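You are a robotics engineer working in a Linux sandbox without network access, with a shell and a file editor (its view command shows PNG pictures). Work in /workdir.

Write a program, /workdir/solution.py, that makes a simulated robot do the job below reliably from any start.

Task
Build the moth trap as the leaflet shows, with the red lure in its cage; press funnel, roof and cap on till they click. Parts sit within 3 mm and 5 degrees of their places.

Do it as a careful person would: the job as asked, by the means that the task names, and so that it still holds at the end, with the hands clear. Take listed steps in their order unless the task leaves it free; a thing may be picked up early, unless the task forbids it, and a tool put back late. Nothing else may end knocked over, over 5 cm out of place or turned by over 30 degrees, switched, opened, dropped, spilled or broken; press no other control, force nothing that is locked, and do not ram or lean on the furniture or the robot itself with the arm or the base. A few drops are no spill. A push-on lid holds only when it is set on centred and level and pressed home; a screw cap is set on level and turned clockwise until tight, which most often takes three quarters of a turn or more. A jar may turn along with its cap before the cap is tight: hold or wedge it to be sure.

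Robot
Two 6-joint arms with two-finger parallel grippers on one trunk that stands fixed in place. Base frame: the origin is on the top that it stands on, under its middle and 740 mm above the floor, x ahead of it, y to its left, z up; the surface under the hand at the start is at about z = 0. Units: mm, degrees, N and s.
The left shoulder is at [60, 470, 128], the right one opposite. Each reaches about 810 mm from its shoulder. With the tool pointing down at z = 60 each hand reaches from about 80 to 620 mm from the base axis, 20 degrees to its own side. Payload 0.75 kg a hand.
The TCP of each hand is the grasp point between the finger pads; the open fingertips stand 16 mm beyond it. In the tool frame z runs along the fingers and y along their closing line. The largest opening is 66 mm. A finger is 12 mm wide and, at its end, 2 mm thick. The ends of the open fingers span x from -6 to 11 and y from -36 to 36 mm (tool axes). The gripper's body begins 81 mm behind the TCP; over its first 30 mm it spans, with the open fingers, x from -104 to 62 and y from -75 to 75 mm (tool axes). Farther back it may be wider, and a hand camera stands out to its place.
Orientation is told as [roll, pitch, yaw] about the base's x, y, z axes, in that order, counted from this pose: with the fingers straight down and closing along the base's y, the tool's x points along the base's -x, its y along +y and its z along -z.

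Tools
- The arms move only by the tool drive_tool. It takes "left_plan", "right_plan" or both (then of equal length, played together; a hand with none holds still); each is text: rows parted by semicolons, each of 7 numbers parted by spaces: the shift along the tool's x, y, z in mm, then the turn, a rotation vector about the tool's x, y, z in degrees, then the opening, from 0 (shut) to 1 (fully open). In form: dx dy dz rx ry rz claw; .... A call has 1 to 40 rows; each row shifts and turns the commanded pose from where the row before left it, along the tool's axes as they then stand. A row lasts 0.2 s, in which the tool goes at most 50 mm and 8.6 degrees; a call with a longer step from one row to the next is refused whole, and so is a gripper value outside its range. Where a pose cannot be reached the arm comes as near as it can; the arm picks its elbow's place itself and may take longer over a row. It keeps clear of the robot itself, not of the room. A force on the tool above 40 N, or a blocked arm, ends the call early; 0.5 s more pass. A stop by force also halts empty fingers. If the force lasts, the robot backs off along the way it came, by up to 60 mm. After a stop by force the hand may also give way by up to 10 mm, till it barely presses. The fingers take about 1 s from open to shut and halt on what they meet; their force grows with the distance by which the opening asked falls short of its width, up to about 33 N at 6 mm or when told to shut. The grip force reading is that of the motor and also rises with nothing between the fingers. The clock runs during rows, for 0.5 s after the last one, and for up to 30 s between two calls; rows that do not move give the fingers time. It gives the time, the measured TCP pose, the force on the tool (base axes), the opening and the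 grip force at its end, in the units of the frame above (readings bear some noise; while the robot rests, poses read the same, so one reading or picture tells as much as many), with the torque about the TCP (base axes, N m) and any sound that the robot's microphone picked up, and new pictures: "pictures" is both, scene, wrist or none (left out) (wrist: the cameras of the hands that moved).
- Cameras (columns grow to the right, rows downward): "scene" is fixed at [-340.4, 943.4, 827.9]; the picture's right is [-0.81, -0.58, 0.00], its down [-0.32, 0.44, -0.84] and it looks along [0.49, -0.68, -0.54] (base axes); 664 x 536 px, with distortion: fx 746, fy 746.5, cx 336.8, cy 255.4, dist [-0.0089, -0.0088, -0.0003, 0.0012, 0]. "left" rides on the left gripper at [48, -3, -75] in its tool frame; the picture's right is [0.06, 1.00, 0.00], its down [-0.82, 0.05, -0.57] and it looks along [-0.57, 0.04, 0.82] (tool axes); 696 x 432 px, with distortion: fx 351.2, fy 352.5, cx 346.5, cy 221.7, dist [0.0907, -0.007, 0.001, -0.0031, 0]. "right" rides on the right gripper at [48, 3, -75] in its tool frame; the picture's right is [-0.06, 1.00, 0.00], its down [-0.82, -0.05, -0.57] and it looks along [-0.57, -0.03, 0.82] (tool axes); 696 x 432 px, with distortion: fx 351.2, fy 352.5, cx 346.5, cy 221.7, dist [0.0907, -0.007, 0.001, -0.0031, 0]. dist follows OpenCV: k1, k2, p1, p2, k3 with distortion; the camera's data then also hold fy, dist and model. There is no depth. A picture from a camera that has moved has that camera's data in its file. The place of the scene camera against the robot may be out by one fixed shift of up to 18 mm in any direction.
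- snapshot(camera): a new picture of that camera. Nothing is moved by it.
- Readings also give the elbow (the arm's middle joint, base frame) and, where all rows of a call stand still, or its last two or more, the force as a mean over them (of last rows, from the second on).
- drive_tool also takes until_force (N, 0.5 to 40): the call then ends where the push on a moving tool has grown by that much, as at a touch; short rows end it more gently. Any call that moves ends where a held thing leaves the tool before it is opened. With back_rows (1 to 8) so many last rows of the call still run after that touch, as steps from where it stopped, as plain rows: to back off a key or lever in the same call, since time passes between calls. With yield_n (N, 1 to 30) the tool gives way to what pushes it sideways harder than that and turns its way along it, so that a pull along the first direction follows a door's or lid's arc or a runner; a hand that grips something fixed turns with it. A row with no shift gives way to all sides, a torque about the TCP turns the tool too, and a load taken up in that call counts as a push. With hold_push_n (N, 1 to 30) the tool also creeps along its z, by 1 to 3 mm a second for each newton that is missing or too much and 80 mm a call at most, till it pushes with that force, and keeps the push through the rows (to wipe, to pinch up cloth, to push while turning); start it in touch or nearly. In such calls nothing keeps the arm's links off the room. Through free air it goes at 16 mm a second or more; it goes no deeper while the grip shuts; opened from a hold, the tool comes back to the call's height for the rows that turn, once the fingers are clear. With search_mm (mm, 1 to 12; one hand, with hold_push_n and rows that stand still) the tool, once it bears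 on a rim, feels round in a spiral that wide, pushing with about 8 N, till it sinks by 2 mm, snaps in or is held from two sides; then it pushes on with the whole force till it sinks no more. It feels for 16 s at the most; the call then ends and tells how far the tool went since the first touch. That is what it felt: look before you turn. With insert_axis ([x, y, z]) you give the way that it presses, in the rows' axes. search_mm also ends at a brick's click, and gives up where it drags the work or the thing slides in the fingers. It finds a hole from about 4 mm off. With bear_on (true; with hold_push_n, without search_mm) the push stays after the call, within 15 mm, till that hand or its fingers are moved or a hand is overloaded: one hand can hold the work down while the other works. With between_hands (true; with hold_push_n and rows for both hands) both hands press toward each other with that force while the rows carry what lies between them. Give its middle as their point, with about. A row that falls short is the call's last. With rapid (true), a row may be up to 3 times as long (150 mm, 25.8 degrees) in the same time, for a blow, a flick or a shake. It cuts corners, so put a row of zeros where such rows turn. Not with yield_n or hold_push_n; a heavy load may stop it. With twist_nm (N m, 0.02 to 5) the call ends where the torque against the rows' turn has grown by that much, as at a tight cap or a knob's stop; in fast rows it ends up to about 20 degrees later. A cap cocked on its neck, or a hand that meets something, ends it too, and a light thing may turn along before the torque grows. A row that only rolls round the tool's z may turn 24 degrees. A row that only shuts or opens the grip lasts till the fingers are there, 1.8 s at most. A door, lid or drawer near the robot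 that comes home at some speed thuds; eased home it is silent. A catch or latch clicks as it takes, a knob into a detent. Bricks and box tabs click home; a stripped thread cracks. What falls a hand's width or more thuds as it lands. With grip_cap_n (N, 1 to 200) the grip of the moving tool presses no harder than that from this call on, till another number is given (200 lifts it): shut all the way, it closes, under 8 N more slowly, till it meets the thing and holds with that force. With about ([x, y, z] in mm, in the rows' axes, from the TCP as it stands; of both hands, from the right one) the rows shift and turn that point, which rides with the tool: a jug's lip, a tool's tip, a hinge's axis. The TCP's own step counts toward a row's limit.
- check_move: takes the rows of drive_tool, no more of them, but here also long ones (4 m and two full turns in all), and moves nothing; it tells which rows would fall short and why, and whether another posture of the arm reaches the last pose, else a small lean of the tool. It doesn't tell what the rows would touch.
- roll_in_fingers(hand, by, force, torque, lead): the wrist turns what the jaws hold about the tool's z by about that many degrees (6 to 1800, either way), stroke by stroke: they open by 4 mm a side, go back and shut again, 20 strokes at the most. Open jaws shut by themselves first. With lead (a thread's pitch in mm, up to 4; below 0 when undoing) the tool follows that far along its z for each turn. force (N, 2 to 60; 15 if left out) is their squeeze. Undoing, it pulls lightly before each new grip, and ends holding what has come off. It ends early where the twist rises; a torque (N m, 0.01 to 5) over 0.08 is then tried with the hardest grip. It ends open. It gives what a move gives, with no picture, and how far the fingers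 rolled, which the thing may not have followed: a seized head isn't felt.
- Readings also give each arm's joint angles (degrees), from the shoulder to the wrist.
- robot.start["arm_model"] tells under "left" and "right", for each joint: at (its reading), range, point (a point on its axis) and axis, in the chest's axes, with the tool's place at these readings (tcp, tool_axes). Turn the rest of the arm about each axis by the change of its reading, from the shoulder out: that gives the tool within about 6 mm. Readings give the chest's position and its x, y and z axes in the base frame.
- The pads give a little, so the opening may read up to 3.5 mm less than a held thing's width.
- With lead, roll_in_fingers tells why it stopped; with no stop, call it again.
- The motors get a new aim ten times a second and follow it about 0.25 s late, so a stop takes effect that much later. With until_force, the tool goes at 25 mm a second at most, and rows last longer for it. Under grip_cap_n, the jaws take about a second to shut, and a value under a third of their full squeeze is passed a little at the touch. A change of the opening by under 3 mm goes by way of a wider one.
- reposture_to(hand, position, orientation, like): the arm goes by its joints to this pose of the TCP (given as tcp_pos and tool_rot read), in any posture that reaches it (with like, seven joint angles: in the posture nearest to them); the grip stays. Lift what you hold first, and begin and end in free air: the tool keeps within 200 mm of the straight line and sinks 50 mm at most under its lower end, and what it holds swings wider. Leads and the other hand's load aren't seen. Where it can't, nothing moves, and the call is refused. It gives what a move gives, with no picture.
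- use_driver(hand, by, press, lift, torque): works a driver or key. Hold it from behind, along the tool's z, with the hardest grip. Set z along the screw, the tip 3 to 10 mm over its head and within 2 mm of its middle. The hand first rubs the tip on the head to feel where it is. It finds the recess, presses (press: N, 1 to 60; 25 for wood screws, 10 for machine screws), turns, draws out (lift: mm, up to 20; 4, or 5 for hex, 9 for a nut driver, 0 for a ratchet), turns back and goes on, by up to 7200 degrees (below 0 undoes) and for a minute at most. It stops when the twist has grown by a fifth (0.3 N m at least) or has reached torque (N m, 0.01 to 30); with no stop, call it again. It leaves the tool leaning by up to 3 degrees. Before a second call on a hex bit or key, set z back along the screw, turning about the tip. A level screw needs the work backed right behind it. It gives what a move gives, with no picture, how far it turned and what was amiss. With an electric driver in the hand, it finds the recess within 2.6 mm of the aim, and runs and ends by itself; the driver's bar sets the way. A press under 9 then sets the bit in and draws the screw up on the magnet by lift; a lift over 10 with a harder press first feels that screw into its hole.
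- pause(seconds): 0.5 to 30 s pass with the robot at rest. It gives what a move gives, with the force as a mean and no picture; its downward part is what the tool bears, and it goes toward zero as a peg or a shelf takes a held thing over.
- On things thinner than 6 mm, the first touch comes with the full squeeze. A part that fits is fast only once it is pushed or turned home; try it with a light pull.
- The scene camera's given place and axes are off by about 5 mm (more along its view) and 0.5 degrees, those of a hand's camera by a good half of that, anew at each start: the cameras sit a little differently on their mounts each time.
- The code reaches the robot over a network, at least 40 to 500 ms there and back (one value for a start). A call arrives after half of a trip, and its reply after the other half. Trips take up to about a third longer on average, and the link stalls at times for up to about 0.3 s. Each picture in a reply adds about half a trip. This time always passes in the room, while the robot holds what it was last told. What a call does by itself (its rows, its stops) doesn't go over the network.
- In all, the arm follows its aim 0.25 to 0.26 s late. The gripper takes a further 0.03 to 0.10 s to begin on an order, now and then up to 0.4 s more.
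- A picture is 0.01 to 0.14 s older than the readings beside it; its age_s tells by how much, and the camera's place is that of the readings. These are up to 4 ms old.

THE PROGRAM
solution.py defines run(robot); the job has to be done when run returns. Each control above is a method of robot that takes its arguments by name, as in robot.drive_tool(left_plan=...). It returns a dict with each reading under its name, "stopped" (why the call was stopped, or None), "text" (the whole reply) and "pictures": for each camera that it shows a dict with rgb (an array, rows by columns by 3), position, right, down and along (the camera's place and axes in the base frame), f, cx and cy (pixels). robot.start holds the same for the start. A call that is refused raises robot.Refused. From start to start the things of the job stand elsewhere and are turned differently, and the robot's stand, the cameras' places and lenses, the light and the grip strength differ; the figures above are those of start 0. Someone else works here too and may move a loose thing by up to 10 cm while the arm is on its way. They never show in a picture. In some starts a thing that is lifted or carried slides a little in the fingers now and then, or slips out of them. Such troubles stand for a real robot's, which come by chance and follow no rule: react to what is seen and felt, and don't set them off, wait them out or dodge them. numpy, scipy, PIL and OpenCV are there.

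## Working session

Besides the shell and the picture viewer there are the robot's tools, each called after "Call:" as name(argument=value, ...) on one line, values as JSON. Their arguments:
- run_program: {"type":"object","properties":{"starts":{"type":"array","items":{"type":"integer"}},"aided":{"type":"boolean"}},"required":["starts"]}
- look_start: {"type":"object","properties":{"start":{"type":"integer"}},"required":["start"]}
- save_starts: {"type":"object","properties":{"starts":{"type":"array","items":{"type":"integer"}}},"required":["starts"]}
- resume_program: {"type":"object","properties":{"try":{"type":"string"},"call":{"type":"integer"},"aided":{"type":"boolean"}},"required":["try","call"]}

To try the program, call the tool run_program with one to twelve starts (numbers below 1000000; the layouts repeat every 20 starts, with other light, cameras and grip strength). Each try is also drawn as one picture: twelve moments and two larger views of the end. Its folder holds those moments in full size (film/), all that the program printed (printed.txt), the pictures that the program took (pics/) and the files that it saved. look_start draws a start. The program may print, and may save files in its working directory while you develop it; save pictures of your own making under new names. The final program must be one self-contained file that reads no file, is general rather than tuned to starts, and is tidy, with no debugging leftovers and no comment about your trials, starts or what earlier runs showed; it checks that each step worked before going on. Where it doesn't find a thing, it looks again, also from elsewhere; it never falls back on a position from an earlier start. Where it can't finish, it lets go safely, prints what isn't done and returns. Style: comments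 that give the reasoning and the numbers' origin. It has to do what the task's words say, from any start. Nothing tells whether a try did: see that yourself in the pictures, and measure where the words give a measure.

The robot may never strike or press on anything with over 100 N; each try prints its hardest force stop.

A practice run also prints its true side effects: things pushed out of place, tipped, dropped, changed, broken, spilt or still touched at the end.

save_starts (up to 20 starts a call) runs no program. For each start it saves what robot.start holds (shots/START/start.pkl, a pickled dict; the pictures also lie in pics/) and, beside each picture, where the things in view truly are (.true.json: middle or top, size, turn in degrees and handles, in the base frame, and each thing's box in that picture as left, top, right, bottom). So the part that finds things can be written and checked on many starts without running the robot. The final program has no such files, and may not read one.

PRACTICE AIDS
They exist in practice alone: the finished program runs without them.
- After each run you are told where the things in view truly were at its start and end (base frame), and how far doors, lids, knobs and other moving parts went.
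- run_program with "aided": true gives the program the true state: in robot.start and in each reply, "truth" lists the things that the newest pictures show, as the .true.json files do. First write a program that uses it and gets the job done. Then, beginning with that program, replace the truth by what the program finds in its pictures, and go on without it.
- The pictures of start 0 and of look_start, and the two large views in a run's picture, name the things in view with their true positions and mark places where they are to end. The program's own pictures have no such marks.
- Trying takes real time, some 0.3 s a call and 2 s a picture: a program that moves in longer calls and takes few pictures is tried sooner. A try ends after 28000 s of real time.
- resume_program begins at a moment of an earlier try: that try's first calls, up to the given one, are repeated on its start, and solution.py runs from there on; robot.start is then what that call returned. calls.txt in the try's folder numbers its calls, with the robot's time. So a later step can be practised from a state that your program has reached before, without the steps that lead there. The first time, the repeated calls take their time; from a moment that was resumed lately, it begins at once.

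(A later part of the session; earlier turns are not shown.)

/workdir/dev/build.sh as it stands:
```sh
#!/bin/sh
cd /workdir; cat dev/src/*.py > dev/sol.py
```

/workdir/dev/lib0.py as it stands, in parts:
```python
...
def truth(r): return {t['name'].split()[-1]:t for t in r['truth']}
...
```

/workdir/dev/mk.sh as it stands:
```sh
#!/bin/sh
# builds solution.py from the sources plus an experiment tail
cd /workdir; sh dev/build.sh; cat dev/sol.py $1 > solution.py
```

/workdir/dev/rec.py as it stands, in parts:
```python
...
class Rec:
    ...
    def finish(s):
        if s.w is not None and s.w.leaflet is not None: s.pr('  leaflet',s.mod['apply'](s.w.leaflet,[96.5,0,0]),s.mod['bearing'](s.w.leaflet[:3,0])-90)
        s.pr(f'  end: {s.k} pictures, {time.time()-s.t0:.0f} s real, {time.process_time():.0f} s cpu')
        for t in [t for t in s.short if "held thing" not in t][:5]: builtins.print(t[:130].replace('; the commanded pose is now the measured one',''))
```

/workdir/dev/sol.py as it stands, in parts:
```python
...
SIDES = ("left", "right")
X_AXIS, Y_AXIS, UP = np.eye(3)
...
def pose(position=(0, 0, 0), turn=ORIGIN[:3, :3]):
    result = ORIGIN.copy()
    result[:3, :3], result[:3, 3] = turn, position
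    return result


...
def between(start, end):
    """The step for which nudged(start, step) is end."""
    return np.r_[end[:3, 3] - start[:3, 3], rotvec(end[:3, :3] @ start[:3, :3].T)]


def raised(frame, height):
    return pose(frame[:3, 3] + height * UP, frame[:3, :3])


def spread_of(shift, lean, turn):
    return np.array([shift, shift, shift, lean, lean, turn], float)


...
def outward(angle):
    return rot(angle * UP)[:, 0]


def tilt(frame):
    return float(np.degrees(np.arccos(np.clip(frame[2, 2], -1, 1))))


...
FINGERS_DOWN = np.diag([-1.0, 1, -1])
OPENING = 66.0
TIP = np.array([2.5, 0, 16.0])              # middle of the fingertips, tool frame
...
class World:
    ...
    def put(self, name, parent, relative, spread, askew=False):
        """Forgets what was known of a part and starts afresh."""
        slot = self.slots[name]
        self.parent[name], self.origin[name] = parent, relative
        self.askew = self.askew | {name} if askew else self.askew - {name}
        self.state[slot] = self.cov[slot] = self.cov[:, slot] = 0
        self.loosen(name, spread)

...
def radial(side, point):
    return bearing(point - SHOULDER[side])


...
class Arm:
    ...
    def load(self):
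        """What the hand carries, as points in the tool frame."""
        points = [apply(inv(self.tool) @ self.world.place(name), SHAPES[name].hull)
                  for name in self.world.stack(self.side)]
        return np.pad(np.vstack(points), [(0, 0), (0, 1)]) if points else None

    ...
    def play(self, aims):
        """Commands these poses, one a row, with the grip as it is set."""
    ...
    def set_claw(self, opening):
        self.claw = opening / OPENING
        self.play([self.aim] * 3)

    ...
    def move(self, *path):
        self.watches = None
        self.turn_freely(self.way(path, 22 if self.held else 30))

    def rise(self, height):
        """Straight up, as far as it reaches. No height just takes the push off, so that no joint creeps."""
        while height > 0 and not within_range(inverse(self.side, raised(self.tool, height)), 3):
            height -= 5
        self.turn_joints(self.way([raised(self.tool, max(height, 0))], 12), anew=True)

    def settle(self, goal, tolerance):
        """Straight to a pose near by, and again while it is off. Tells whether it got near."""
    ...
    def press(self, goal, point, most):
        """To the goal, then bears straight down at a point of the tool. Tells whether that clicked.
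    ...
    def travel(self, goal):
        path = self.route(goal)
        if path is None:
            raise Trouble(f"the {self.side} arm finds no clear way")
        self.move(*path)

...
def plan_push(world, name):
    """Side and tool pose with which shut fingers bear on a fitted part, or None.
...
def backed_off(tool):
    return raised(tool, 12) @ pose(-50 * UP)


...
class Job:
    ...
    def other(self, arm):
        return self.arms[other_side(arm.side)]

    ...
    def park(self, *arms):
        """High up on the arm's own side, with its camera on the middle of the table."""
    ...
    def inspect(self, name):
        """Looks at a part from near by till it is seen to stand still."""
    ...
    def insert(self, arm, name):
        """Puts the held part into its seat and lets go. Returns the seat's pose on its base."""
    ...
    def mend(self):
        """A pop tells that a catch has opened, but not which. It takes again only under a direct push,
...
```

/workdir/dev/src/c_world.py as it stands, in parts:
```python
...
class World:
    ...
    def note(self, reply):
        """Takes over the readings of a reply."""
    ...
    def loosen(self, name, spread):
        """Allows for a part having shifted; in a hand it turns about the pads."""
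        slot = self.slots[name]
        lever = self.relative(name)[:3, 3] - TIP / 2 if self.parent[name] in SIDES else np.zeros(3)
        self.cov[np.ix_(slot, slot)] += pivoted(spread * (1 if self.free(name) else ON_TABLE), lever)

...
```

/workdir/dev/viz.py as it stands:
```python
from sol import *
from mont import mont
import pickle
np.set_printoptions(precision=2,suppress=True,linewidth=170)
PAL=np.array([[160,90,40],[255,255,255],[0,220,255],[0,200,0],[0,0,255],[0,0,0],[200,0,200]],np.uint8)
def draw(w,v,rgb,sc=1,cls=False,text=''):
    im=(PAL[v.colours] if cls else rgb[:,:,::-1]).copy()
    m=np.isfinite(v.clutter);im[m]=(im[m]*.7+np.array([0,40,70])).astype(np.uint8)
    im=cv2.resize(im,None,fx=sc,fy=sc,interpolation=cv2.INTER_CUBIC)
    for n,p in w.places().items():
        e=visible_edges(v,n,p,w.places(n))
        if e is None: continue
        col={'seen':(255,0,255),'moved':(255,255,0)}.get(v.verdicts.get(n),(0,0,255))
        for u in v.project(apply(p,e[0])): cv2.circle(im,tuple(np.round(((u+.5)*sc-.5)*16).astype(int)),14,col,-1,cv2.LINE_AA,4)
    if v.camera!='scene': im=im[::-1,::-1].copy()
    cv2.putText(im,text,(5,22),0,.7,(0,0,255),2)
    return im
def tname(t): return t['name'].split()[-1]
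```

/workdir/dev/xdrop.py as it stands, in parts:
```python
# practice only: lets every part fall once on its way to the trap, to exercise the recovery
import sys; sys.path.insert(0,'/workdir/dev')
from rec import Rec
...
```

```bash
cd /workdir; sed -n 291,540p dev/src/f_job.py
```

```text
                looks.append(other.look_from(tool))
                other.watches = name
        if not any(world.shows(verdicts, "pot") for verdicts in looks):
            world.lost.add("pot")
        print("   doubt", round(world.doubt(name, seat.base), 2), between(ORIGIN, world.relative(name)))  # DEV
        return "pot" not in world.lost and world.doubt(name, seat.base) < 1.5

    def line_up(self, arm, name):
        """Holds the part over its seat. Returns the seat's pose on its base, and the hand's goal."""
        world, seat = self.world, SEATS[name]
        for _ in range(4):
            self.find("pot")
            turn = seating(world, arm.side, name, world.places(), world.relative(name))[1]
            if turn is None:
                raise Trouble(f"the {name} can't be brought to its seat as it is held")
            home = pose(seat.height * UP, rot(turn * UP))

            def goal(height=0):
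                return raised(world.place(seat.base) @ home @ inv(world.relative(name)), height)

            before = goal()
            if norm(between(arm.tool, goal(seat.entry + HOVER))) > 25:
                self.park(self.other(arm))
            arm.travel(goal(seat.entry + HOVER))
            if self.sight(arm, name, 1.5) and norm(between(before, goal())) < 15:
                return home, goal
            print("   again", between(before, goal()))  # DEV
        raise Trouble(f"the {name} could not be lined up with its seat")

    def enter(self, arm, name, goal):
        """Dips the part into its opening. Where it meets the rim, it looks again and tries beside that."""
        seat = SEATS[name]
        for offset in np.vstack([np.zeros((2, 3)), ring(1.1, 0, 5)[[0, 2, 4, 1, 3]]]):
            before = goal()
            arm.settle(goal(seat.entry + POISE), 2)
            if not self.sight(arm, name, 0.6) or norm(between(before, goal())) > 8:
                return False
            feet = apply(self.world.relative(name), POSTS if name == "roof" else np.zeros((1, 3)))
            arm.take_aim(pose(offset) @ goal(seat.entry), feet, 0.45)
            rim = goal(seat.entry)[2, 3]
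            for depth in (5.5, 7.5, 9.5, 11.5):
                arm.dip(rim - depth)
                print("   dip", depth, round(rim - arm.tool[2, 3], 1), between(goal(), arm.tool)[:2], arm.push, arm.heard)  # DEV
                if arm.tool[2, 3] < rim - 3:     # well beyond the error of the rim's height
                    return True
                if arm.push > 2 * TOUCH:
                    break
            arm.rise(rim + POISE - arm.tool[2, 3])
        return False

    def drive_home(self, arm, name, goal):
        """Presses the part till it clicks, or lowers it to where it is let go. Tells whether that worked."""
        if name in CATCHES:
            return arm.press(goal(), self.world.relative(name)[:3, 3], CATCHES[name].force)
        if arm.tool[2, 3] > goal(SEATS[name].release + 2)[2, 3]:
            arm.creep(goal(SEATS[name].release))
        return True

    def insert(self, arm, name):
        """Puts the held part into its seat and lets go. Returns the seat's pose on its base."""
        seat = SEATS[name]
        for _ in range(3):
            home, goal = self.line_up(arm, name)
            arm.heard = ""
            if self.enter(arm, name, goal) and self.drive_home(arm, name, goal):
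                self.let_go(arm, seat.base, home, spread_of(2, 2, 2))
                self.world.loosen("pot", spread_of(2, 1, 2))
                return home
            print(f"The {name} did not go in.")
            arm.rise(HOVER + max(goal(seat.entry)[2, 3] - arm.tool[2, 3], 0))
        raise Trouble(f"the {name} does not go into its seat")

    def lure_shows(self, arm):
        """Whether red shows down in the cage; None if no hand gets a view into it."""
        shows = None
        for watcher in (arm, self.other(arm)):
            mouth = self.world.place("cage") @ pose(SHAPES["cage"].height * UP)
            # The lure shows from up to 28 degrees off the cage's axis.
            for tool in islice(watcher.viewpoints(mouth[:3, 3], 15, [125, 170], [84, 76, 95, 104],
                                                  [0, 50, -50, 100, -100, 155, -155]), 2):
                self.park(self.other(watcher))
                if watcher.look_from(tool):
                    bore = np.vstack([ring(radius, SHAPES["cage"].height, 4 * radius) for radius in range(1, 10)])
                    seen = watcher.view.evidence(watcher.view.project(apply(self.world.place("cage"), bore)), RED, 50)
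                    print("   red", round((seen == RED).mean(), 2), round((seen >= 0).mean(), 2))  # DEV
                    if (seen == RED).mean() > 0.08:
                        return True
                    shows = False
        return shows

    def sits(self, arm, name, home):
        """True once a picture shows the part in its seat, False if several speak against it, else None."""
        world, other, against = self.world, self.other(arm), 0
        top = apply(world.place(name), SHAPES[name].height * UP)
        views = islice(other.viewpoints(top, 90, [230, 300], [45, 33], [0, 35, -35]), 3)
        for verdicts in chain(map(Arm.look, (other, arm)), map(other.look_from, views)):
            off = between(home, world.relative(name))
            print("   seated", verdicts.get(name), off)  # DEV
            # The task's own limits; a part can't be lower than its seat, whatever a picture says.
            if verdicts.get(name) in MEASURED and max(norm(off[:2]), off[2]) < 3 and norm(off[3:5]) < 5:
                return True
            against += verdicts.get(name) in (*MEASURED, "gone")
            world.loosen(name, spread_of(2, 2, 2))
        return False if against > 1 else None

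    def check(self, arm, name, home, guided):
        """Whether a part that has left the fingers is fitted.

        guided tells that the hand took it into its opening and, if it clicks, through its click.
        That is proof enough unless the pictures speak against it.
        """
        world, seat = self.world, SEATS[name]
        shows = self.lure_shows(arm) if name == "lure" else self.sits(arm, name, home)
        fitted = guided and shows is not False or shows and name not in CATCHES
        if fitted:
            world.put(name, seat.base, home, spread_of(0.2, 0.1, 0.2))
            self.to_fit.remove(name)
        elif name == "lure" or not shows and self.other(arm).look().get(name) not in MEASURED:
            world.lose(name)
        else:
            world.put(name, None, world.place(name), spread_of(2, 2, 2), askew=True)
        return fitted

    def fit(self, name):
        world = self.world
        self.find("pot")
        for _ in range(3):
            arm = self.take(name, lambda: plan_fitting(world, name, world.places()))
            if arm:
                break
            # No hand can bring it straight to its seat: it, the trap or a neighbour has to move.
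            movable = sorted(["pot", *self.to_fit], key=lambda part: norm((world.place(part) - world.place(name))[:2, 3]))
            if not any(self.rearrange(part, [name]) for part in movable):
                break
        if not arm:
            raise Trouble(f"there is no way to bring the {name} to its seat")
        home = self.insert(arm, name)
        if not self.check(arm, name, home, True):
            raise Trouble(f"the {name} is not in its seat")

    def all_clicked(self):
        return self.world.catches >= sum(name not in self.to_fit for name in CATCHES)

    def mend(self):
        """A pop tells that a catch has opened, but not which. It takes again only under a direct push,
        so the fitted parts are pressed in turn till one clicks."""
        for name in CATCHES:
            if self.all_clicked() or name in self.to_fit:
                continue
            self.inspect("roof" if "roof" not in self.to_fit else "funnel")
            side, tool = plan_push(self.world, name) or (None, None)
            print("   mend", name, side, side and round(tilt(tool @ pose(turn=FINGERS_DOWN))))  # DEV
            if side:
                arm, on_part = self.arms[side], inv(self.world.place(name)) @ tool
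                self.park(self.other(arm))
                arm.travel(backed_off(tool))
                arm.look()
                arm.set_claw(0)
                tool, arm.heard = self.world.place(name) @ on_part, ""
                arm.settle(raised(tool, 12), 2)
                arm.press(tool, TIP, CATCHES[name].force)
                arm.rise(12)
                arm.move(backed_off(tool))
                self.park(arm)
        if not self.all_clicked():
            raise Trouble("a catch has opened and does not take again")

    def after_slip(self, arm):
        """A part that slips out over its seat may stay on the trap, or even fall into place."""
        world, name, home = self.world, arm.held, None
        if name == self.to_fit[0]:
            seat = SEATS[name]
            over = inv(world.place(seat.base)) @ world.place(name)
            if norm(over[:2, 3]) < 30:
                home = pose(seat.height * UP, rot(bearing(over[:3, 0]) * UP))
                world.put(name, seat.base, home, spread_of(6, 5, 5))
        if home is None:
            world.lose(name)
        arm.set_claw(OPENING)
        arm.rise(HOVER)
        if home is None:
            arm.look()
        else:
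            self.check(arm, name, home, "snap" in arm.heard)

    def recover(self):
        """Empties the hands after a step that failed."""
        for arm in self.arms.values():
            if arm.slipped:
                self.after_slip(arm)
            elif arm.held:
                self.put_down(arm, self.stands(arm.held, arm.side))
        self.park()

    def abandon(self):
        """Where a load can't be taken to a free spot, it is lowered onto whatever is under it."""
        for arm in self.arms.values():
            while arm.held and arm.push < TOUCH and arm.tool[2, 3] > 15:
                arm.creep(raised(arm.tool, -8))
            if arm.held:
                self.let_go(arm, None, self.world.place(arm.held), spread_of(20, 1, 20))
        self.park()

    def assemble(self):
        if self.world.leaflet is None:
            self.survey()
        self.recover()
        for name in SHAPES:     # a small part that went astray may lie under a large one, so it waits
            if name not in SMALL or name not in self.world.parent:
                self.find(name)
        if len(self.to_fit) == len(SEATS):
            self.rearrange("pot", self.to_fit, gain=4)
        while self.to_fit:
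            print("STEP", self.to_fit[0])  # DEV
            self.fit(self.to_fit[0])
        self.mend()
        self.park()

    def tries(self, step, count):
        """Repeats a step that meets trouble. Tells whether it got through."""
        for _ in range(count):
            try:
                step()
                return True
            except (Trouble, self.robot.Refused) as trouble:
                print(f"Trouble: {trouble}.")
                if isinstance(trouble, Missing):
                    break
        return False

    def build(self):
        if self.tries(self.assemble, 10):
            print("The trap is built.")
            return
        self.tries(self.recover, 3)
        self.tries(self.abandon, 2)
        print("Not fitted:", ", ".join(self.to_fit) or "nothing")


def run(robot):
    Job(robot).build()
```

```bash
cd /workdir; cat dev/rec.py; cat dev/sum.py; cat dev/show.py; ls runs/034_start338 runs/034_start338/w | head -100; tail -20 runs/034_start338/calls.txt; tail -30 runs/034_start338/log.txt
```

```text
# dev-only recorder: dumps the world before every picture; the log goes to log.txt
import pickle,cv2,numpy as np,os,time,builtins
np.set_printoptions(precision=1,suppress=True,linewidth=200)
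class Rec:
    def __init__(s,robot,mod):
        s._r=robot;s.start=robot.start;s.Refused=robot.Refused;s.truth={};s.n=0;s.k=0;s.t=0;s.t0=time.time();s.mod=mod
        s._t(robot.start);os.makedirs('w',exist_ok=True);s.f=open('log.txt','w');s.g=open('moves.txt','w');s.short=[];s.w=None
        def pr(*a,**k):
            builtins.print(*a,**k,file=s.f,flush=True);t=' '.join(map(str,a))
            if not t.startswith((' ','STEP')): s.short.append(f'[c{s.n}] {t}')
        mod['print']=s.pr=pr
        W=mod['World'];W._see=W.see
        def see(w,camera,pic,*a,**k):
            s.w=w;p=dict(pic);p['rgb']=cv2.imencode('.png',pic['rgb'])[1]
            before=pickle.dumps(w.__dict__)
            v=W._see(w,camera,pic,*a,**k)
            pickle.dump(dict(before=before,camera=camera,pic=p,truth=s.truth,args=(a,k),call=s.n),open(f'w/{s.k:03d}.pkl','wb'))
            out=[]
            for n,vd in v.verdicts.items():
                if vd in (None,'hidden'): continue
                e=''
                if n in s.truth and n in w.parent and s.fresh:
                    e='(%.0f,%.0f,%.0f)'%tuple(mod['apply'](w.place(n),mod['SHAPES'][n].middle)-s.truth[n]['centre'])
                out.append(f'{n}:{vd[0]}{e}')
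            pr(f'  #{s.k} c{s.n} t{s.t:.0f} {camera}',*out);s.k+=1
            return v
        W.see=see
    def _t(s,r):
        s.fresh=bool(r.get('truth'));s.t=r.get('time_s',s.t)
        if s.fresh: s.truth={t['name'].split()[-1]:t for t in r['truth']}
    def __getattr__(s,name):
        f=getattr(s._r,name)
        def call(*a,**k):
            r=f(*a,**k);s.n+=1;s._t(r)
            for sd in('left','right'):
                if sd+'_plan' in k:
                    rows=np.array([[float(x) for x in row.split()] for row in k[sd+'_plan'].split(';')])
                    ro,pi,ya=r[sd+'_tool_rot'];R=s.mod['rot'];M=R([0,0,ya])@R([0,pi,0])@R([ro,0,0])@np.diag([-1,1,-1.])
                    builtins.print(f'c{s.n} t{s.t:.0f}',sd[0],len(rows),M@rows[:,:3].sum(0),'at',np.array(r[sd+'_tcp_pos']),np.array(r[sd+'_tool_rot']),'F',np.array(r[sd+'_ft_force']),'g',r[sd+'_finger_gap'],r[sd+'_finger_force'],r.get('heard') or '',{x:v for x,v in k.items() if 'plan' not in x} or '',file=s.g,flush=True)
            if r.get('stopped') or r.get('heard'):
                sd=[x for x in('left','right') if x+'_plan' in k][:1] or ['left']
                s.pr(f"{'  ' if 'snap' in (r.get('heard') or '') and not r.get('stopped') else ''}! c{s.n} t{s.t:.0f}",(r.get('stopped') or '').split(';')[0] or None,r.get('heard'),sd[0],r.get(sd[0]+'_tcp_pos'),r.get(sd[0]+'_finger_gap'))
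            return r
        return call
    def finish(s):
        if s.w is not None and s.w.leaflet is not None: s.pr('  leaflet',s.mod['apply'](s.w.leaflet,[96.5,0,0]),s.mod['bearing'](s.w.leaflet[:3,0])-90)
        s.pr(f'  end: {s.k} pictures, {time.time()-s.t0:.0f} s real, {time.process_time():.0f} s cpu')
        for t in [t for t in s.short if "held thing" not in t][:5]: builtins.print(t[:130].replace('; the commanded pose is now the measured one',''))
import sys,glob,re
for d in sorted(glob.glob(f'runs/{sys.argv[1]}*')):
    L=open(d+'/log.txt').read().split('\n')
    ev=[l.strip()[:90] for l in L if l and not l.startswith(('  ','STEP')) or l.startswith('   rearr') or l.startswith('   again')]
    ev=[re.sub(r'stopped in row \d+ ','',e) for e in ev if not e.startswith('! c') or 'held thing' not in e]
    print(d[5:],[l for l in L if l.startswith('  end')][0][6:] if any(l.startswith('  end') for l in L) else 'NOEND',' | '.join(ev[:12]))
# usage: show.py run "[indices]" cols scale [mode]   mode: o overlay (default), r raw, c classes
from viz import *
import sys,glob
def load(run,i):
    d=pickle.load(open(f'{run}/w/{i:03d}.pkl','rb'));w=World.__new__(World);w.grasps={s:[] for s in SIDES};w.askew=set();w.strayed=set();w.catches=0;w.__dict__.update(pickle.loads(d['before']))
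    if not hasattr(w,'tones'): w.tones={c:[t] for c,t in w.tone.items()}
    pic=dict(d['pic']);pic['rgb']=cv2.imdecode(pic['rgb'],1)
    return w,d,pic
def rundir(r): return r if '/' in r else sorted(glob.glob(f'runs/{r}*'))[-1]
if __name__=='__main__':
    run=rundir(sys.argv[1]);ims=[];mode=sys.argv[5] if len(sys.argv)>5 else 'o'
    for i in eval(sys.argv[2]):
        w,d,pic=load(run,i)
        if 'r' in mode:
            im=pic['rgb'][:,:,::-1];im=(im if d['camera']=='scene' else im[::-1,::-1]).copy();cv2.putText(im,str(i),(5,22),0,.7,(0,0,255),2);ims.append(im)
        if 'o' in mode or 'c' in mode:
            v=w.see(d['camera'],pic,*d['args'][0],**d['args'][1]);print(i,v.verdicts,str(getattr(v,'notes','')).replace('np.float64',''))
            if 'o' in mode: ims.append(draw(w,v,pic['rgb'],text=str(i)))
            if 'c' in mode: ims.append(draw(w,v,pic['rgb'],cls=True,text=str(i)))
    mont(ims,int(sys.argv[3]),sc=float(sys.argv[4]))
runs/034_start338:
calls.txt
film
film.png
log.txt
moves.txt
pics
printed.txt
solution.py
w

runs/034_start338/w:
000.pkl
001.pkl
002.pkl
003.pkl
004.pkl
005.pkl
006.pkl
007.pkl
008.pkl
009.pkl
010.pkl
011.pkl
012.pkl
013.pkl
014.pkl
015.pkl
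016.pkl
017.pkl
018.pkl
019.pkl
020.pkl
021.pkl
022.pkl
023.pkl
024.pkl
025.pkl
026.pkl
027.pkl
028.pkl
029.pkl
030.pkl
031.pkl
032.pkl
033.pkl
034.pkl
035.pkl
036.pkl
037.pkl
038.pkl
039.pkl
040.pkl
041.pkl
042.pkl
043.pkl
044.pkl
045.pkl
046.pkl
047.pkl
048.pkl
049.pkl
050.pkl
051.pkl
052.pkl
053.pkl
054.pkl
055.pkl
056.pkl
057.pkl
058.pkl
059.pkl
060.pkl
061.pkl
165 376.1 s snapshot
166 382.1 s drive_tool
167 382.4 s snapshot
168 384.9 s drive_tool
169 385.2 s snapshot
170 386.2 s snapshot
171 388.2 s drive_tool
172 389.5 s drive_tool
173 390.7 s drive_tool
174 392.1 s drive_tool
175 393.6 s drive_tool
176 394.8 s drive_tool
177 396.0 s drive_tool
178 397.2 s drive_tool
179 398.8 s drive_tool
180 401.0 s drive_tool
181 402.6 s drive_tool
182 402.9 s snapshot
183 408.3 s drive_tool
184 413.4 s drive_tool
   settle 0 [-0.2 -0.1  0.4 -0.1 -0.1 -0.3] 1.3
  #51 c149 t339 left pot:t(1,-4,-0) cap:m(3,-4,-0)
  #52 c152 t348 left funnel:s(1,-4,-0) cap:s(2,-4,-0)
   plan cap (3.5, 'left', 40, 0, 66.0)
  #53 c154 t353 left funnel:s(1,-4,-0) cap:s(2,-5,-0)
   settle 0 [-0.6 -0.1 -0.8  0.   0.  -0.3] 1.6
  #54 c156 t356 left pot:t(1,-4,-0) cap:s(2,-5,-0)
   settle 0 [ 0.2  0.6  0.2  0.1 -0.   0.1] 1.1
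  #55 c158 t360 left cap:s(2,-4,-0)
   settle 0 [ 0.5  0.8 -0.4  0.  -0.3 -0.2] 0.6
   grip True [-0.5 -0.8  0.4 -0.   0.3  0.2] 0.6
  #56 c163 t367 left pot:t(1,-4,-0) cap:s(2,-2,0)
  #57 c165 t376 left roof:s(1,-3,0) cap:s(1,-4,0) cage:s(1,-4,-0)
  #58 c167 t382 right roof:s(1,-3,0) cap:s(1,-4,0) cage:s(1,-3,-0)
   doubt 0.38 [  13.4    0.2   19.3  -72.9 -123.8   26.7]
   settle 0 [-0.3 -0.1  0.1  0.   0.3  0. ] 1.6
  #59 c169 t385 left roof:s(1,-4,0) cap:s(1,-4,1)
  #60 c170 t385 right roof:s(1,-4,0) cap:s(1,-4,1)
   doubt 0.34 [  13.3    0.1   19.6  -74.  -123.4   26.8]
   aim 3 0.46 -3.6
   dip 5.5 4.9 [ 0.1 -0.3] 1.0 
   press 0 [-0.3  1.1  1.2 -0.1 -0.2 -0.3] [2.8, -5.2, 1.7] 
   press 5 [-0.4  1.   1.2 -0.1 -0.2 -0.3] [0.2, 0.0, 4.5] 
  ! c177 t396 None snap left [283.1, 23.8, 230.9] 40.3
   press 10 [-0.1  0.2 -0.   0.  -0.1 -0.2] [-0.4, 0.7, 9.6] snap
  #61 c182 t403 right roof:s(1,-4,0) cap:s(1,-4,-0)
   seated seen [ 0.5 -0.  -0.3 -0.1 -0.5  1. ]
The trap is built.
  leaflet [557.1 307.3   0. ] -90.0
  end: 62 pictures, 637 s real, 63 s cpu
```

```bash
cd /workdir; for r in 040 041 043 044 045 046; do echo == $r; cat runs/${r}_start338/printed.txt | cut -c1-200 | tail -22; done
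```

```text
== 040
[0, 0, 16] [283.5, 25.8, 233.7] [0.5, 2.0, -0.4] 40.4  
[0, 0, 15] [282.7, 26.7, 243.4] [-1.9, 2.3, -2.6] 40.4  
[0, 0, 20] [283.2, 26.9, 262.2] [-1.4, 2.0, -1.6] 40.4  
[('trap pot', [286.0, 28.0, 53.0]), ('lure cage', [285.0, 29.0, 202.0]), ('trap funnel', [286.0, 28.0, 141.0]), ('trap roof', [286.0, 28.0, 195.0]), ('trap cap', [283.0, 29.0, 251.0]), ('trap leaflet'
[0, 0, -20] [283.4, 24.3, 251.6] [0.3, -0.6, 0.8] 40.4  
[0, 0, -10] [283.2, 23.2, 242.5] [1.2, -0.1, 1.6] 40.4  
[0, 0, -3] [284.1, 23.6, 238.9] [0.3, -1.2, 3.1] 40.4  
[0, 0, -3] [284.4, 24.2, 236.0] [1.7, 0.2, 0.4] 40.4  
[0, 0, -3] [284.3, 24.4, 233.4] [0.4, -0.1, 4.0] 40.4  
[0, 0, -3] [284.7, 23.6, 232.7] [0.9, 0.2, 4.8] 40.4  
[0, 0, -3] [284.9, 22.3, 232.6] [0.8, 0.1, 8.9] 40.4  
[0, 0, -3] [284.9, 22.1, 232.6] [1.4, -0.2, 12.2] 40.3  
[0, 0, -3] [285.0, 21.8, 232.6] [0.5, 0.7, 12.5] 40.3  
[0, 0, -3] [285.0, 21.8, 231.8] [0.1, 1.5, 13.6] 40.4 snap 
[0, 0, -3] [285.3, 21.1, 231.7] [0.3, 1.3, 15.1] 40.4  
[0, 0, -3] [285.3, 20.9, 231.6] [-0.1, 1.5, 18.0] 40.4  
[0, 0, -3] [285.4, 20.2, 231.2] [0.0, 2.9, 18.4] 40.4 pop 
[0, 0, -3] [285.5, 19.5, 231.4] [-0.6, 2.7, 19.2] 40.3  
[0, 0, -3] [285.9, 19.0, 230.8] [-0.4, 2.4, 21.5] 40.1  
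[0, 0, -3] [285.9, 18.5, 230.6] [-0.2, 1.8, 24.7] 40.1  
== 041
start None [283.6, 23.9, 232.3] [0.0, 1.1, 10.1]
[ 0.  2. -2.] [284.0, 24.3, 231.4] [0.2, 0.0, 11.6] 40.4 snap 
[-0.5  1.5 -2. ] [284.0, 24.4, 231.4] [1.2, -1.4, 13.1] 40.4  
[-0.5  1.4 -2. ] [283.6, 24.8, 231.3] [1.8, -3.7, 13.5] 40.4  
[ 0.   0.9 -2. ] [283.2, 25.4, 231.3] [2.0, -5.1, 14.8] 40.4  
[ 0.5  0.2 -2. ] [283.1, 25.4, 231.1] [1.7, -3.5, 15.0] 40.4  
[ 0.6  0.2 -2. ] [283.0, 25.1, 230.5] [0.4, -2.4, 16.1] 40.4  
[ 0.7  0.6 -2. ] [282.9, 25.1, 230.3] [0.2, -3.2, 18.8] 40.3  
[ 0.8  0.6 -2. ] [283.0, 24.9, 230.2] [-0.4, -1.3, 20.2] 40.3  
[ 0.7  0.8 -2. ] [282.9, 25.0, 230.1] [-0.6, -1.7, 21.5] 40.3  
[ 0.8  0.7 -2. ] [283.1, 24.9, 230.1] [-0.7, -1.0, 21.2] 40.3  
[ 0.6  0.8 -2. ] [283.0, 24.9, 229.8] [-1.2, -3.5, 22.0] 40.3  
[ 0.7  0.8 -2. ] [282.7, 25.1, 228.2] [-1.0, -3.8, 23.7] 40.3  
[ 1.1  0.6 -2. ] [282.7, 25.2, 228.1] [-0.9, -3.6, 25.0] 40.3  
[ 1.1  0.4 -2. ] [282.8, 25.0, 228.0] [-1.3, -1.5, 25.0] 40.3  
[ 1.   0.7 -2. ] [282.9, 24.8, 227.8] [-1.5, -2.8, 27.4] 40.3  
[ 0.8  0.9 -2. ] [282.9, 24.7, 227.3] [-2.0, -3.3, 28.2] 40.3 pop 
== 043
[ 0.8  1.5 -2.5] [257.3, -25.6, 162.3] [-0.4, -3.7, 21.6] 11.0  
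[ 1.   1.  -2.5] [257.5, -25.4, 160.8] [-1.7, -2.1, 21.8] 11.0  
[ 0.8  0.8 -2.5] [257.4, -24.9, 157.9] [-0.2, -6.2, 21.0] 11.0  
[ 0.9  0.3 -2.5] [257.3, -24.6, 157.0] [0.2, -3.9, 22.9] 11.0  
[ 1.   0.  -2.5] [257.3, -24.6, 156.5] [-1.1, -3.0, 22.2] 11.0  
[ 1.   0.  -2.5] [257.5, -25.0, 155.4] [-2.1, -2.2, 22.5] 11.0  
[ 0.8  0.4 -2.5] [257.6, -25.3, 153.7] [-2.3, -2.6, 23.8] 11.0  
[ 0.7  0.7 -2.5] [257.7, -26.4, 153.5] [-2.2, -2.3, 29.6] 11.0  
[ 0.6  1.8 -2.5] [257.8, -26.0, 153.4] [-2.4, -3.5, 30.9] 11.0  
[ 0.5  1.4 -2.5] [257.8, -25.9, 153.4] [-2.2, -3.9, 32.0] 11.0  
[ 0.5  1.3 -2.5] [257.7, -25.6, 153.5] [-2.2, -5.1, 33.7] 11.0  
[ 0.6  1.  -2.5] [257.7, -25.2, 153.4] [-1.1, -5.3, 34.3] 11.0  
[0, -10.29, 49.3] [266.7, -18.5, 153.7] [-1.5, 4.5, -0.7] 11.0  
[('trap pot', [293.0, 38.0, 53.0]), ('trap funnel', [294.0, 37.0, 141.0])]
[-2.  -2.  -2.5] [267.5, -18.6, 153.6] [-0.5, 4.3, 2.4] 11.0  
[-2.  -2.  -2.5] [267.1, -20.1, 153.7] [-0.6, 4.3, 4.2] 11.0  
[-2.  -1.2 -2.5] [266.7, -21.9, 153.5] [-1.8, 3.8, 6.6] 11.0  
[-2.  -1.2 -2.5] [266.4, -23.7, 153.6] [-0.3, 1.8, 6.8] 11.0  
[-2.  -0.9 -2.5] [265.7, -25.3, 153.6] [-0.1, 2.2, 9.0] 11.0  
[-2.   0.7 -2.5] [264.8, -27.1, 153.5] [1.6, -1.5, 13.8] 11.1  
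[-2.   2.5 -2.5] [263.8, -25.8, 153.4] [2.1, -1.9, 13.7] 11.1  
[-2.   1.2 -2.5] [263.0, -25.5, 153.3] [3.6, -2.6, 15.3] 11.1  
== 044
[-0.1  1.9 -2.5] [283.0, 24.4, 231.1] [0.5, -3.2, 8.0] 40.4  
    [('pot', [284.0, 27.0, 53.0]), ('funnel', [284.0, 27.0, 141.0]), ('roof', [284.0, 27.0, 195.0]), ('cap', [284.0, 27.0, 220.0])]
[0, 3, 0] [282.8, 25.8, 231.3] [1.7, -4.8, 6.2] 40.4  
[0, 3, 0] [282.6, 27.9, 231.7] [1.6, -4.8, 6.1] 40.3  
[0, 3, 0] [282.5, 31.1, 232.4] [1.4, -6.1, 7.2] 40.3  
[0, 3, 0] [282.2, 33.8, 232.5] [2.1, -5.5, 7.0] 40.3  
[0, -3, 0] [282.3, 34.0, 232.6] [-0.1, -1.1, 5.1] 40.3  
[0, -3, 0] [282.2, 33.9, 232.6] [-1.0, 2.3, 4.8] 40.3  
[0, -3, 0] [282.6, 30.7, 232.0] [-0.9, 1.1, 4.3] 40.3  
[0, -3, 0] [282.8, 28.9, 231.3] [-0.7, 2.5, 3.0] 40.3  
[0, -3, 0] [283.0, 26.8, 231.1] [-2.4, 3.6, 3.0] 40.4  
[0, -3, 0] [284.2, 24.8, 231.8] [-2.1, 4.2, 3.3] 40.4  
[0, -3, 0] [285.1, 22.0, 232.4] [-1.9, 4.6, 4.0] 40.3  
[0, -3, 0] [285.5, 19.5, 232.6] [-1.3, 4.7, 4.1] 40.3  
[0, 3, 0] [285.5, 19.4, 232.6] [0.4, -0.4, 6.1] 40.3  
[0, 3, 0] [285.4, 20.4, 232.0] [1.6, -2.2, 6.8] 40.3  
[0, 3, 0] [285.0, 22.4, 231.5] [0.8, -1.7, 6.7] 40.3  
[0, 3, 0] [284.1, 24.9, 231.0] [0.9, -3.0, 5.3] 40.3  
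    [('pot', [286.0, 28.0, 53.0]), ('funnel', [286.0, 28.0, 141.0]), ('roof', [286.0, 28.0, 195.0]), ('cap', [286.0, 28.0, 220.0])]
[0, -3, 20] [283.5, 27.9, 240.3] [-2.0, 2.3, -3.7] 40.3  
[0, 0, 20] [284.1, 27.8, 258.4] [-1.0, 2.7, -4.4] 40.3  
    [('pot', [282.0, 32.0, 80.0]), ('funnel', [283.0, 31.0, 168.0]), ('roof', [284.0, 30.0, 223.0]), ('cap', [284.0, 30.0, 247.0])]
== 045
[ 0.   0.5 -1.5] [283.5, 23.0, 230.6] [2.3, -2.0, 19.1] 40.3  
[ 0.1  0.4 -1.5] [283.4, 22.9, 230.5] [1.7, -2.5, 19.8] 40.3  
[ 0.2  0.5 -1.5] [283.3, 22.8, 230.4] [1.8, -2.3, 21.6] 40.3  
[ 0.3  0.6 -1.5] [283.4, 22.7, 230.4] [2.1, -2.4, 22.0] 40.3  
[ 0.2  0.7 -1.5] [283.3, 22.8, 230.3] [1.3, -3.3, 23.1] 40.3  
[ 0.3  0.6 -1.5] [283.1, 23.1, 228.9] [2.5, -4.0, 21.9] 40.4  
[ 0.5  0.3 -1.5] [282.8, 22.9, 228.5] [1.6, -3.2, 23.6] 40.3  
[ 0.8  0.5 -1.5] [282.8, 22.8, 228.4] [0.2, -3.4, 24.5] 40.3  
[ 0.8  0.6 -1.5] [282.8, 22.7, 228.3] [1.1, -1.9, 25.6] 40.3  
[ 0.8  0.7 -1.5] [282.7, 22.9, 228.2] [0.6, -3.2, 25.7] 40.0  
[ 0.9  0.5 -1.5] [282.9, 22.6, 228.0] [-0.1, -2.1, 27.5] 40.0  
[ 0.7  0.8 -1.5] [283.0, 22.7, 227.8] [0.1, -2.0, 27.7] 40.0  
[ 0.6  0.7 -1.5] [282.9, 22.8, 227.4] [-1.2, -3.7, 29.3] 40.0  
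[ 0.7  0.6 -1.5] [282.9, 23.1, 227.0] [-0.4, -4.8, 28.6] 40.0  
[ 0.7  0.3 -1.5] [283.0, 23.0, 226.8] [-1.2, -2.9, 28.4] 40.3  
[ 0.6  0.4 -1.5] [283.0, 23.1, 226.5] [-0.3, -3.5, 28.9] 40.3  
[ 0.6  0.3 -1.5] [282.7, 23.0, 224.7] [-0.3, -4.8, 30.0] 40.3  
[ 0.9  0.4 -1.5] [282.8, 23.0, 224.5] [-0.4, -4.3, 31.4] 40.3  
[ 0.8  0.4 -1.5] [283.0, 22.8, 224.4] [-2.7, -3.3, 33.4] 40.3  
[0.08, 0.12, 0.08] [5.7, -44.0, -70.3]
    [('pot', [287.0, 26.0, 52.0]), ('funnel', [287.0, 26.0, 141.0]), ('roof', [288.0, 26.0, 195.0]), ('cap', [288.0, 26.0, 220.0])]
[0, -10.02, 58.4] [287.1, 23.8, 229.7] [-1.7, 3.3, -1.6] 40.3 pop, pop 
== 046
[ 0.8  0.5 -1.5] [282.8, 23.0, 224.7] [-0.5, -4.5, 32.7] 39.9  
[-0.01, 0.01, 0.07] [5.7, -43.8, -70.2]
    [('pot', [287.0, 26.0, 52.0]), ('funnel', [287.0, 26.0, 141.0]), ('roof', [287.0, 26.0, 195.0]), ('cap', [287.0, 26.0, 220.0])]
[0, -9.81, 57.7] [286.8, 24.2, 230.6] [-2.7, 3.0, -1.9] 39.9 pop, pop 
    [('pot', [286.0, 28.0, 53.0]), ('funnel', [287.0, 28.0, 141.0]), ('roof', [287.0, 28.0, 195.0]), ('cap', [288.0, 27.0, 226.0])]
[0, 0, -4] [287.8, 22.9, 231.9] [-1.0, 1.6, 0.6] 39.9  
[-1.   2.  -2.5] [287.7, 23.2, 229.0] [0.5, -0.4, 1.3] 39.9  
[-0.9  1.7 -2.5] [287.8, 23.3, 226.4] [0.7, -2.4, 4.2] 39.9  
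[-1.   1.6 -2.5] [286.2, 23.8, 226.1] [0.6, -2.8, 6.6] 39.9  
[ 0.6  1.1 -2.5] [286.0, 24.2, 226.0] [0.0, -2.0, 7.3] 39.9  
[ 0.8  0.7 -2.5] [286.1, 24.4, 225.8] [1.7, -3.1, 9.1] 39.9  
[ 0.7  0.5 -2.5] [286.0, 24.6, 225.7] [0.4, -4.6, 9.5] 39.9  
[ 0.8  0.3 -2.5] [286.0, 24.4, 225.5] [-0.8, -1.8, 11.5] 39.9  
[ 0.8  0.5 -2.5] [285.3, 24.4, 224.8] [-0.7, -2.7, 12.4] 39.9 snap 
[ 1.5  0.5 -2.5] [285.4, 24.2, 224.7] [-2.3, -0.1, 13.3] 39.9  
[ 1.4  0.7 -2.5] [285.4, 24.3, 224.6] [-1.1, -2.8, 14.3] 39.8  
[ 1.4  0.6 -2.5] [285.7, 24.0, 224.5] [-2.2, -1.2, 16.4] 39.8  
[ 1.1  0.9 -2.5] [286.1, 23.9, 224.5] [-3.1, -1.5, 19.4] 39.8  
[0, -3, 12] [287.2, 24.6, 224.7] [-2.8, 1.1, 9.4] 40.0  
[0, -2, 12] [289.1, 26.7, 225.0] [-3.0, 1.4, 1.1] 39.7  
[0, 0, 20] [293.8, 29.0, 238.0] [-0.5, 3.1, -0.6] 39.7 pop 
    [('pot', [289.0, 30.0, 53.0]), ('cage', [290.0, 30.0, 202.0]), ('funnel', [290.0, 30.0, 141.0]), ('roof', [290.0, 30.0, 195.0]), ('cap', [295.0, 32.0, 233.0])]
```

```bash
cd /workdir; cat > dev/xmend.py <<'EOF'


# practice only: opens a catch of the finished trap on purpose, then lets mend() close it
import sys,pickle; sys.path.insert(0,'/workdir/dev')
from rec import Rec
def run(robot):
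    import traceback
    robot=Rec(robot,globals())
    try:
        d=pickle.load(open('/workdir/runs/034_start338/w/061.pkl','rb'))
        w=World.__new__(World);w.askew=set();w.strayed=set();w.catches=3;w.__dict__.update(pickle.loads(d['before']))
        w.note(robot.start);w.catches=3
        job=Job.__new__(Job);job.robot=robot;job.world=w;job.arms={s:Arm(robot,w,s) for s in SIDES};job.to_fit=[]
        for a in job.arms.values(): a.set_claw(OPENING)
        w.put('cap','roof',pose(32*UP),spread_of(.2,.1,.2));w.loosen('pot',spread_of(3,1,3))
        job.inspect('roof')
        side,tool=plan_push(w,'cap');arm=job.arms[side]
        print('push',side,tilt(tool@pose(turn=FINGERS_DOWN)))
        job.park(job.other(arm));arm.travel(backed_off(tool));arm.set_claw(0);arm.settle(raised(tool,12),2)
        arm.heard='';arm.press(tool,TIP,16)
        out=outward(radial(side,tool[:3,3]))
        for i in range(14):
            arm.play([pose(2*out-1.0*UP)@arm.aim]*2)
            print('  drift',between(tool,arm.tool)[:3],arm.reply[side+'_ft_force'],arm.heard)
            if 'pop' in arm.heard: break
        arm.rise(12);arm.move(backed_off(tool));job.park(arm)
        print('catches',w.catches,[(n,t['centre']) for n,t in robot.truth.items()])
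        job.mend()
        print('mended',w.catches)
    except Exception as e:
        print('  '+traceback.format_exc().replace('\n','\n  '));robot.short.insert(0,'CRASH '+repr(e)[:100])
    finally: robot.finish()
EOF
sh dev/mk.sh dev/xmend.py; python -m py_compile solution.py && echo ok
```

```text
ok
```

Call:
resume_program(try="034_start338", call=184, aided=true)

```text
start 338: the program ran to its end; ended at 542 s after 72 calls; force stops 0; side effects: none; picture: runs/047_start338/film.png
truly, at the start (base frame, mm): trap pot middle [286.0, 30.0, 53.0], turned 7.0 degrees; lure cage middle [96.0, 273.0, 27.0], turned -82.0 degrees; moth lure middle [126.0, 348.0, 11.0], turned 72.0 degrees; trap funnel middle [308.0, 298.0, 44.0], turned -150.0 degrees; trap roof middle [260.0, -232.0, 20.0], turned -40.0 degrees; trap cap middle [227.0, 158.0, 13.0], turned 31.0 degrees; trap leaflet middle [553.0, 322.0, 133.0], turned -91.0 degrees
truly, at the end (base frame, mm): trap pot middle [285.0, 27.0, 53.0], turned 6.0 degrees; trap funnel middle [286.0, 27.0, 141.0], turned -166.0 degrees; trap roof middle [286.0, 27.0, 195.0], turned 14.0 degrees; trap cap middle [285.0, 26.0, 221.0], turned 44.0 degrees; trap leaflet middle [553.0, 322.0, 133.0], turned -91.0 degrees
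CRASH Trouble('a catch has opened and does not take again')
[c4] push left 19.999999999999993
[c20] ! c20 t442 None pop left [289.9, 23.3, 253.6] 0.0
[c23] catches 2 [('pot', [286.0, 27.0, 53.0]), ('funnel', [286.0, 26.0, 141.0]), ('roof', [286.0, 26.0, 195.0]), ('cap', [286.0, 2
```

```bash
cd /workdir; cut -c1-170 runs/047_start338/log.txt
```

```text
  #0 c4 t417 left roof:s(1,-5,0) cap:s(1,-4,-1)
push left 19.999999999999993
   settle 0 [-0.1 -0.9  2.2 -0.2 -0.  -0. ] 1.8
   press 0 [ 0.4  0.7  3.3 -0.3 -0.2  0.2] [2.4, -3.5, 5.2] 
   press 1 [ 0.2  0.7  3.2 -0.4 -0.2  0.2] [1.7, -2.7, 7.9] 
   press 2 [ 0.1  0.8  3.2 -0.4 -0.2  0.3] [2.2, -2.0, 6.9] 
   press 3 [-0.1  1.1  3.2 -0.4 -0.2  0.3] [0.4, -0.2, 8.4] 
   press 4 [-0.1  1.2  3.2 -0.4 -0.2  0.3] [1.0, 0.0, 7.8] 
   press 5 [-0.2  1.2  3.2 -0.1 -0.1  0.4] [0.2, 2.0, 8.0] 
   press 6 [-0.2  0.9  3.2 -0.2 -0.1  0.4] [0.8, 1.2, 10.1] 
   press 7 [ 0.   0.8  3.1 -0.2 -0.1  0.3] [0.1, 1.0, 13.2] 
   press 8 [-0.   0.7  3.  -0.1 -0.1  0.4] [-0.6, 3.6, 13.9] 
   press 9 [-0.1  0.4  3.1  0.   0.1  0.3] [-2.7, 4.7, 14.5] 
   press 10 [ 0.1  0.3  3.2 -0.1  0.1  0.3] [0.0, 3.3, 19.1] 
  drift [ 0.2 -0.1  3.2] [-2.0, 6.2, 16.7] 
! c20 t442 None pop left [289.9, 23.3, 253.6] 0.0
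  drift [ 0.5 -1.3  2.9] [-3.3, 7.5, 17.4] pop
catches 2 [('pot', [286.0, 27.0, 53.0]), ('funnel', [286.0, 26.0, 141.0]), ('roof', [286.0, 26.0, 195.0]), ('cap', [286.0, 26.0, 221.0]), ('leaflet', [553.0, 322.0, 133.0
  #1 c25 t456 left roof:s(1,-3,0) cap:s(1,-3,-1)
   mend funnel None None
  #2 c27 t462 left roof:s(1,-3,0) cap:s(1,-4,-1)
   mend roof left 20
  #3 c29 t468 left roof:s(1,-3,0) cap:s(1,-4,-1)
   settle 0 [-0.3 -0.4  1.9 -0.1 -0.1 -0. ] 0.9
   press 0 [-0.1  0.1  0.6  0.  -0.2 -0.1] [-0.4, -0.6, 6.7] 
   press 1 [ 0.   0.   0.5 -0.1 -0.2 -0.1] [-0.7, 1.5, 6.1] 
   press 2 [-0.1 -0.   0.4 -0.1 -0.1 -0. ] [-0.3, 0.4, 10.1] 
   press 3 [-0.   0.1  0.3 -0.1 -0.1 -0.1] [0.1, -0.7, 11.9] 
   press 4 [-0.   0.1  0.3 -0.1 -0.1 -0.1] [0.6, 0.8, 11.6] 
   press 5 [-0.3  0.3  0.3 -0.  -0.1 -0.1] [-0.1, 0.2, 14.1] 
   press 6 [-0.1  0.1  0.3 -0.  -0.1 -0.1] [1.7, -0.7, 16.5] 
   press 7 [-0.1  0.1  0.2 -0.1  0.1 -0.1] [0.3, -0.1, 19.8] 
   press 8 [-0.1  0.1  0.2 -0.2  0.  -0.1] [0.6, -1.5, 21.8] 
   press 9 [-0.1  0.1  0.2 -0.1  0.1 -0.1] [-0.8, 0.6, 21.1] 
   press 10 [-0.2  0.2  0.2 -0.1  0.1 -0.1] [0.8, 0.5, 23.9] 
  #4 c47 t501 left roof:s(1,-3,0) cap:s(1,-3,-1)
   mend cap left 20
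  #5 c49 t505 left roof:s(1,-3,0) cap:s(1,-3,-1)
   settle 0 [-0.7  0.8  2.4  0.  -0.1  0. ] 1.3
   press 0 [ 0.5 -0.1  3.3 -0.4 -0.2  0. ] [2.3, -4.9, 4.4] 
   press 1 [ 0.4  0.1  3.3 -0.5 -0.3  0. ] [1.9, -3.2, 4.9] 
   press 2 [-0.2  1.1  3.2 -0.3 -0.2  0. ] [0.6, -1.7, 6.8] 
   press 3 [-0.1  0.6  3.1 -0.5 -0.4  0.1] [3.7, -5.7, 9.3] 
   press 4 [-0.4  1.   3.1 -0.3 -0.4  0.1] [0.2, -1.4, 8.4] 
   press 5 [-0.2  0.6  3.  -0.3 -0.5  0.1] [3.4, -4.0, 10.6] 
   press 6 [-0.3  0.7  3.  -0.3 -0.5  0.1] [0.7, -1.4, 10.3] 
   press 7 [-0.3  0.8  2.9 -0.4 -0.2  0.2] [1.7, -1.2, 12.0] 
   press 8 [-0.3  0.7  2.9 -0.4 -0.2  0.2] [0.0, 0.2, 13.4] 
   press 9 [-0.3  0.9  2.8 -0.2 -0.2  0.2] [0.3, 1.0, 13.9] 
   press 10 [-0.2  0.5  2.7 -0.3 -0.2  0.2] [0.6, -0.3, 19.1] 
   press 11 [-0.4  0.7  2.7 -0.2 -0.2  0.2] [2.4, -0.9, 20.9] 
   press 12 [-0.4  0.7  2.7  0.1 -0.1  0.2] [-0.6, 2.1, 19.2] 
   press 13 [-0.4  0.6  2.7  0.1 -0.1  0.2] [-0.5, -0.1, 22.5] 
   press 14 [-0.4  0.5  2.7  0.   0.1  0.2] [-1.1, 3.1, 23.0] 
   press 15 [-0.4  0.5  2.7  0.   0.1  0.2] [0.0, 2.8, 24.8] 
   press 16 [-0.5  0.5  2.7  0.   0.1  0.2] [-1.4, 4.3, 25.5] 
   press 17 [-0.4  0.5  2.7  0.1  0.2  0.2] [-2.0, 3.6, 29.6] 
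  Traceback (most recent call last):
    File "solution.py", line 2248, in run
      job.mend()
      ~~~~~~~~^^
    File "solution.py", line 2145, in mend
      raise Trouble("a catch has opened and does not take again")
  <run_path>.Trouble: a catch has opened and does not take again
  
  leaflet [557.1 307.3   0. ] -90.0
  end: 6 pictures, 190 s real, 14 s cpu
```

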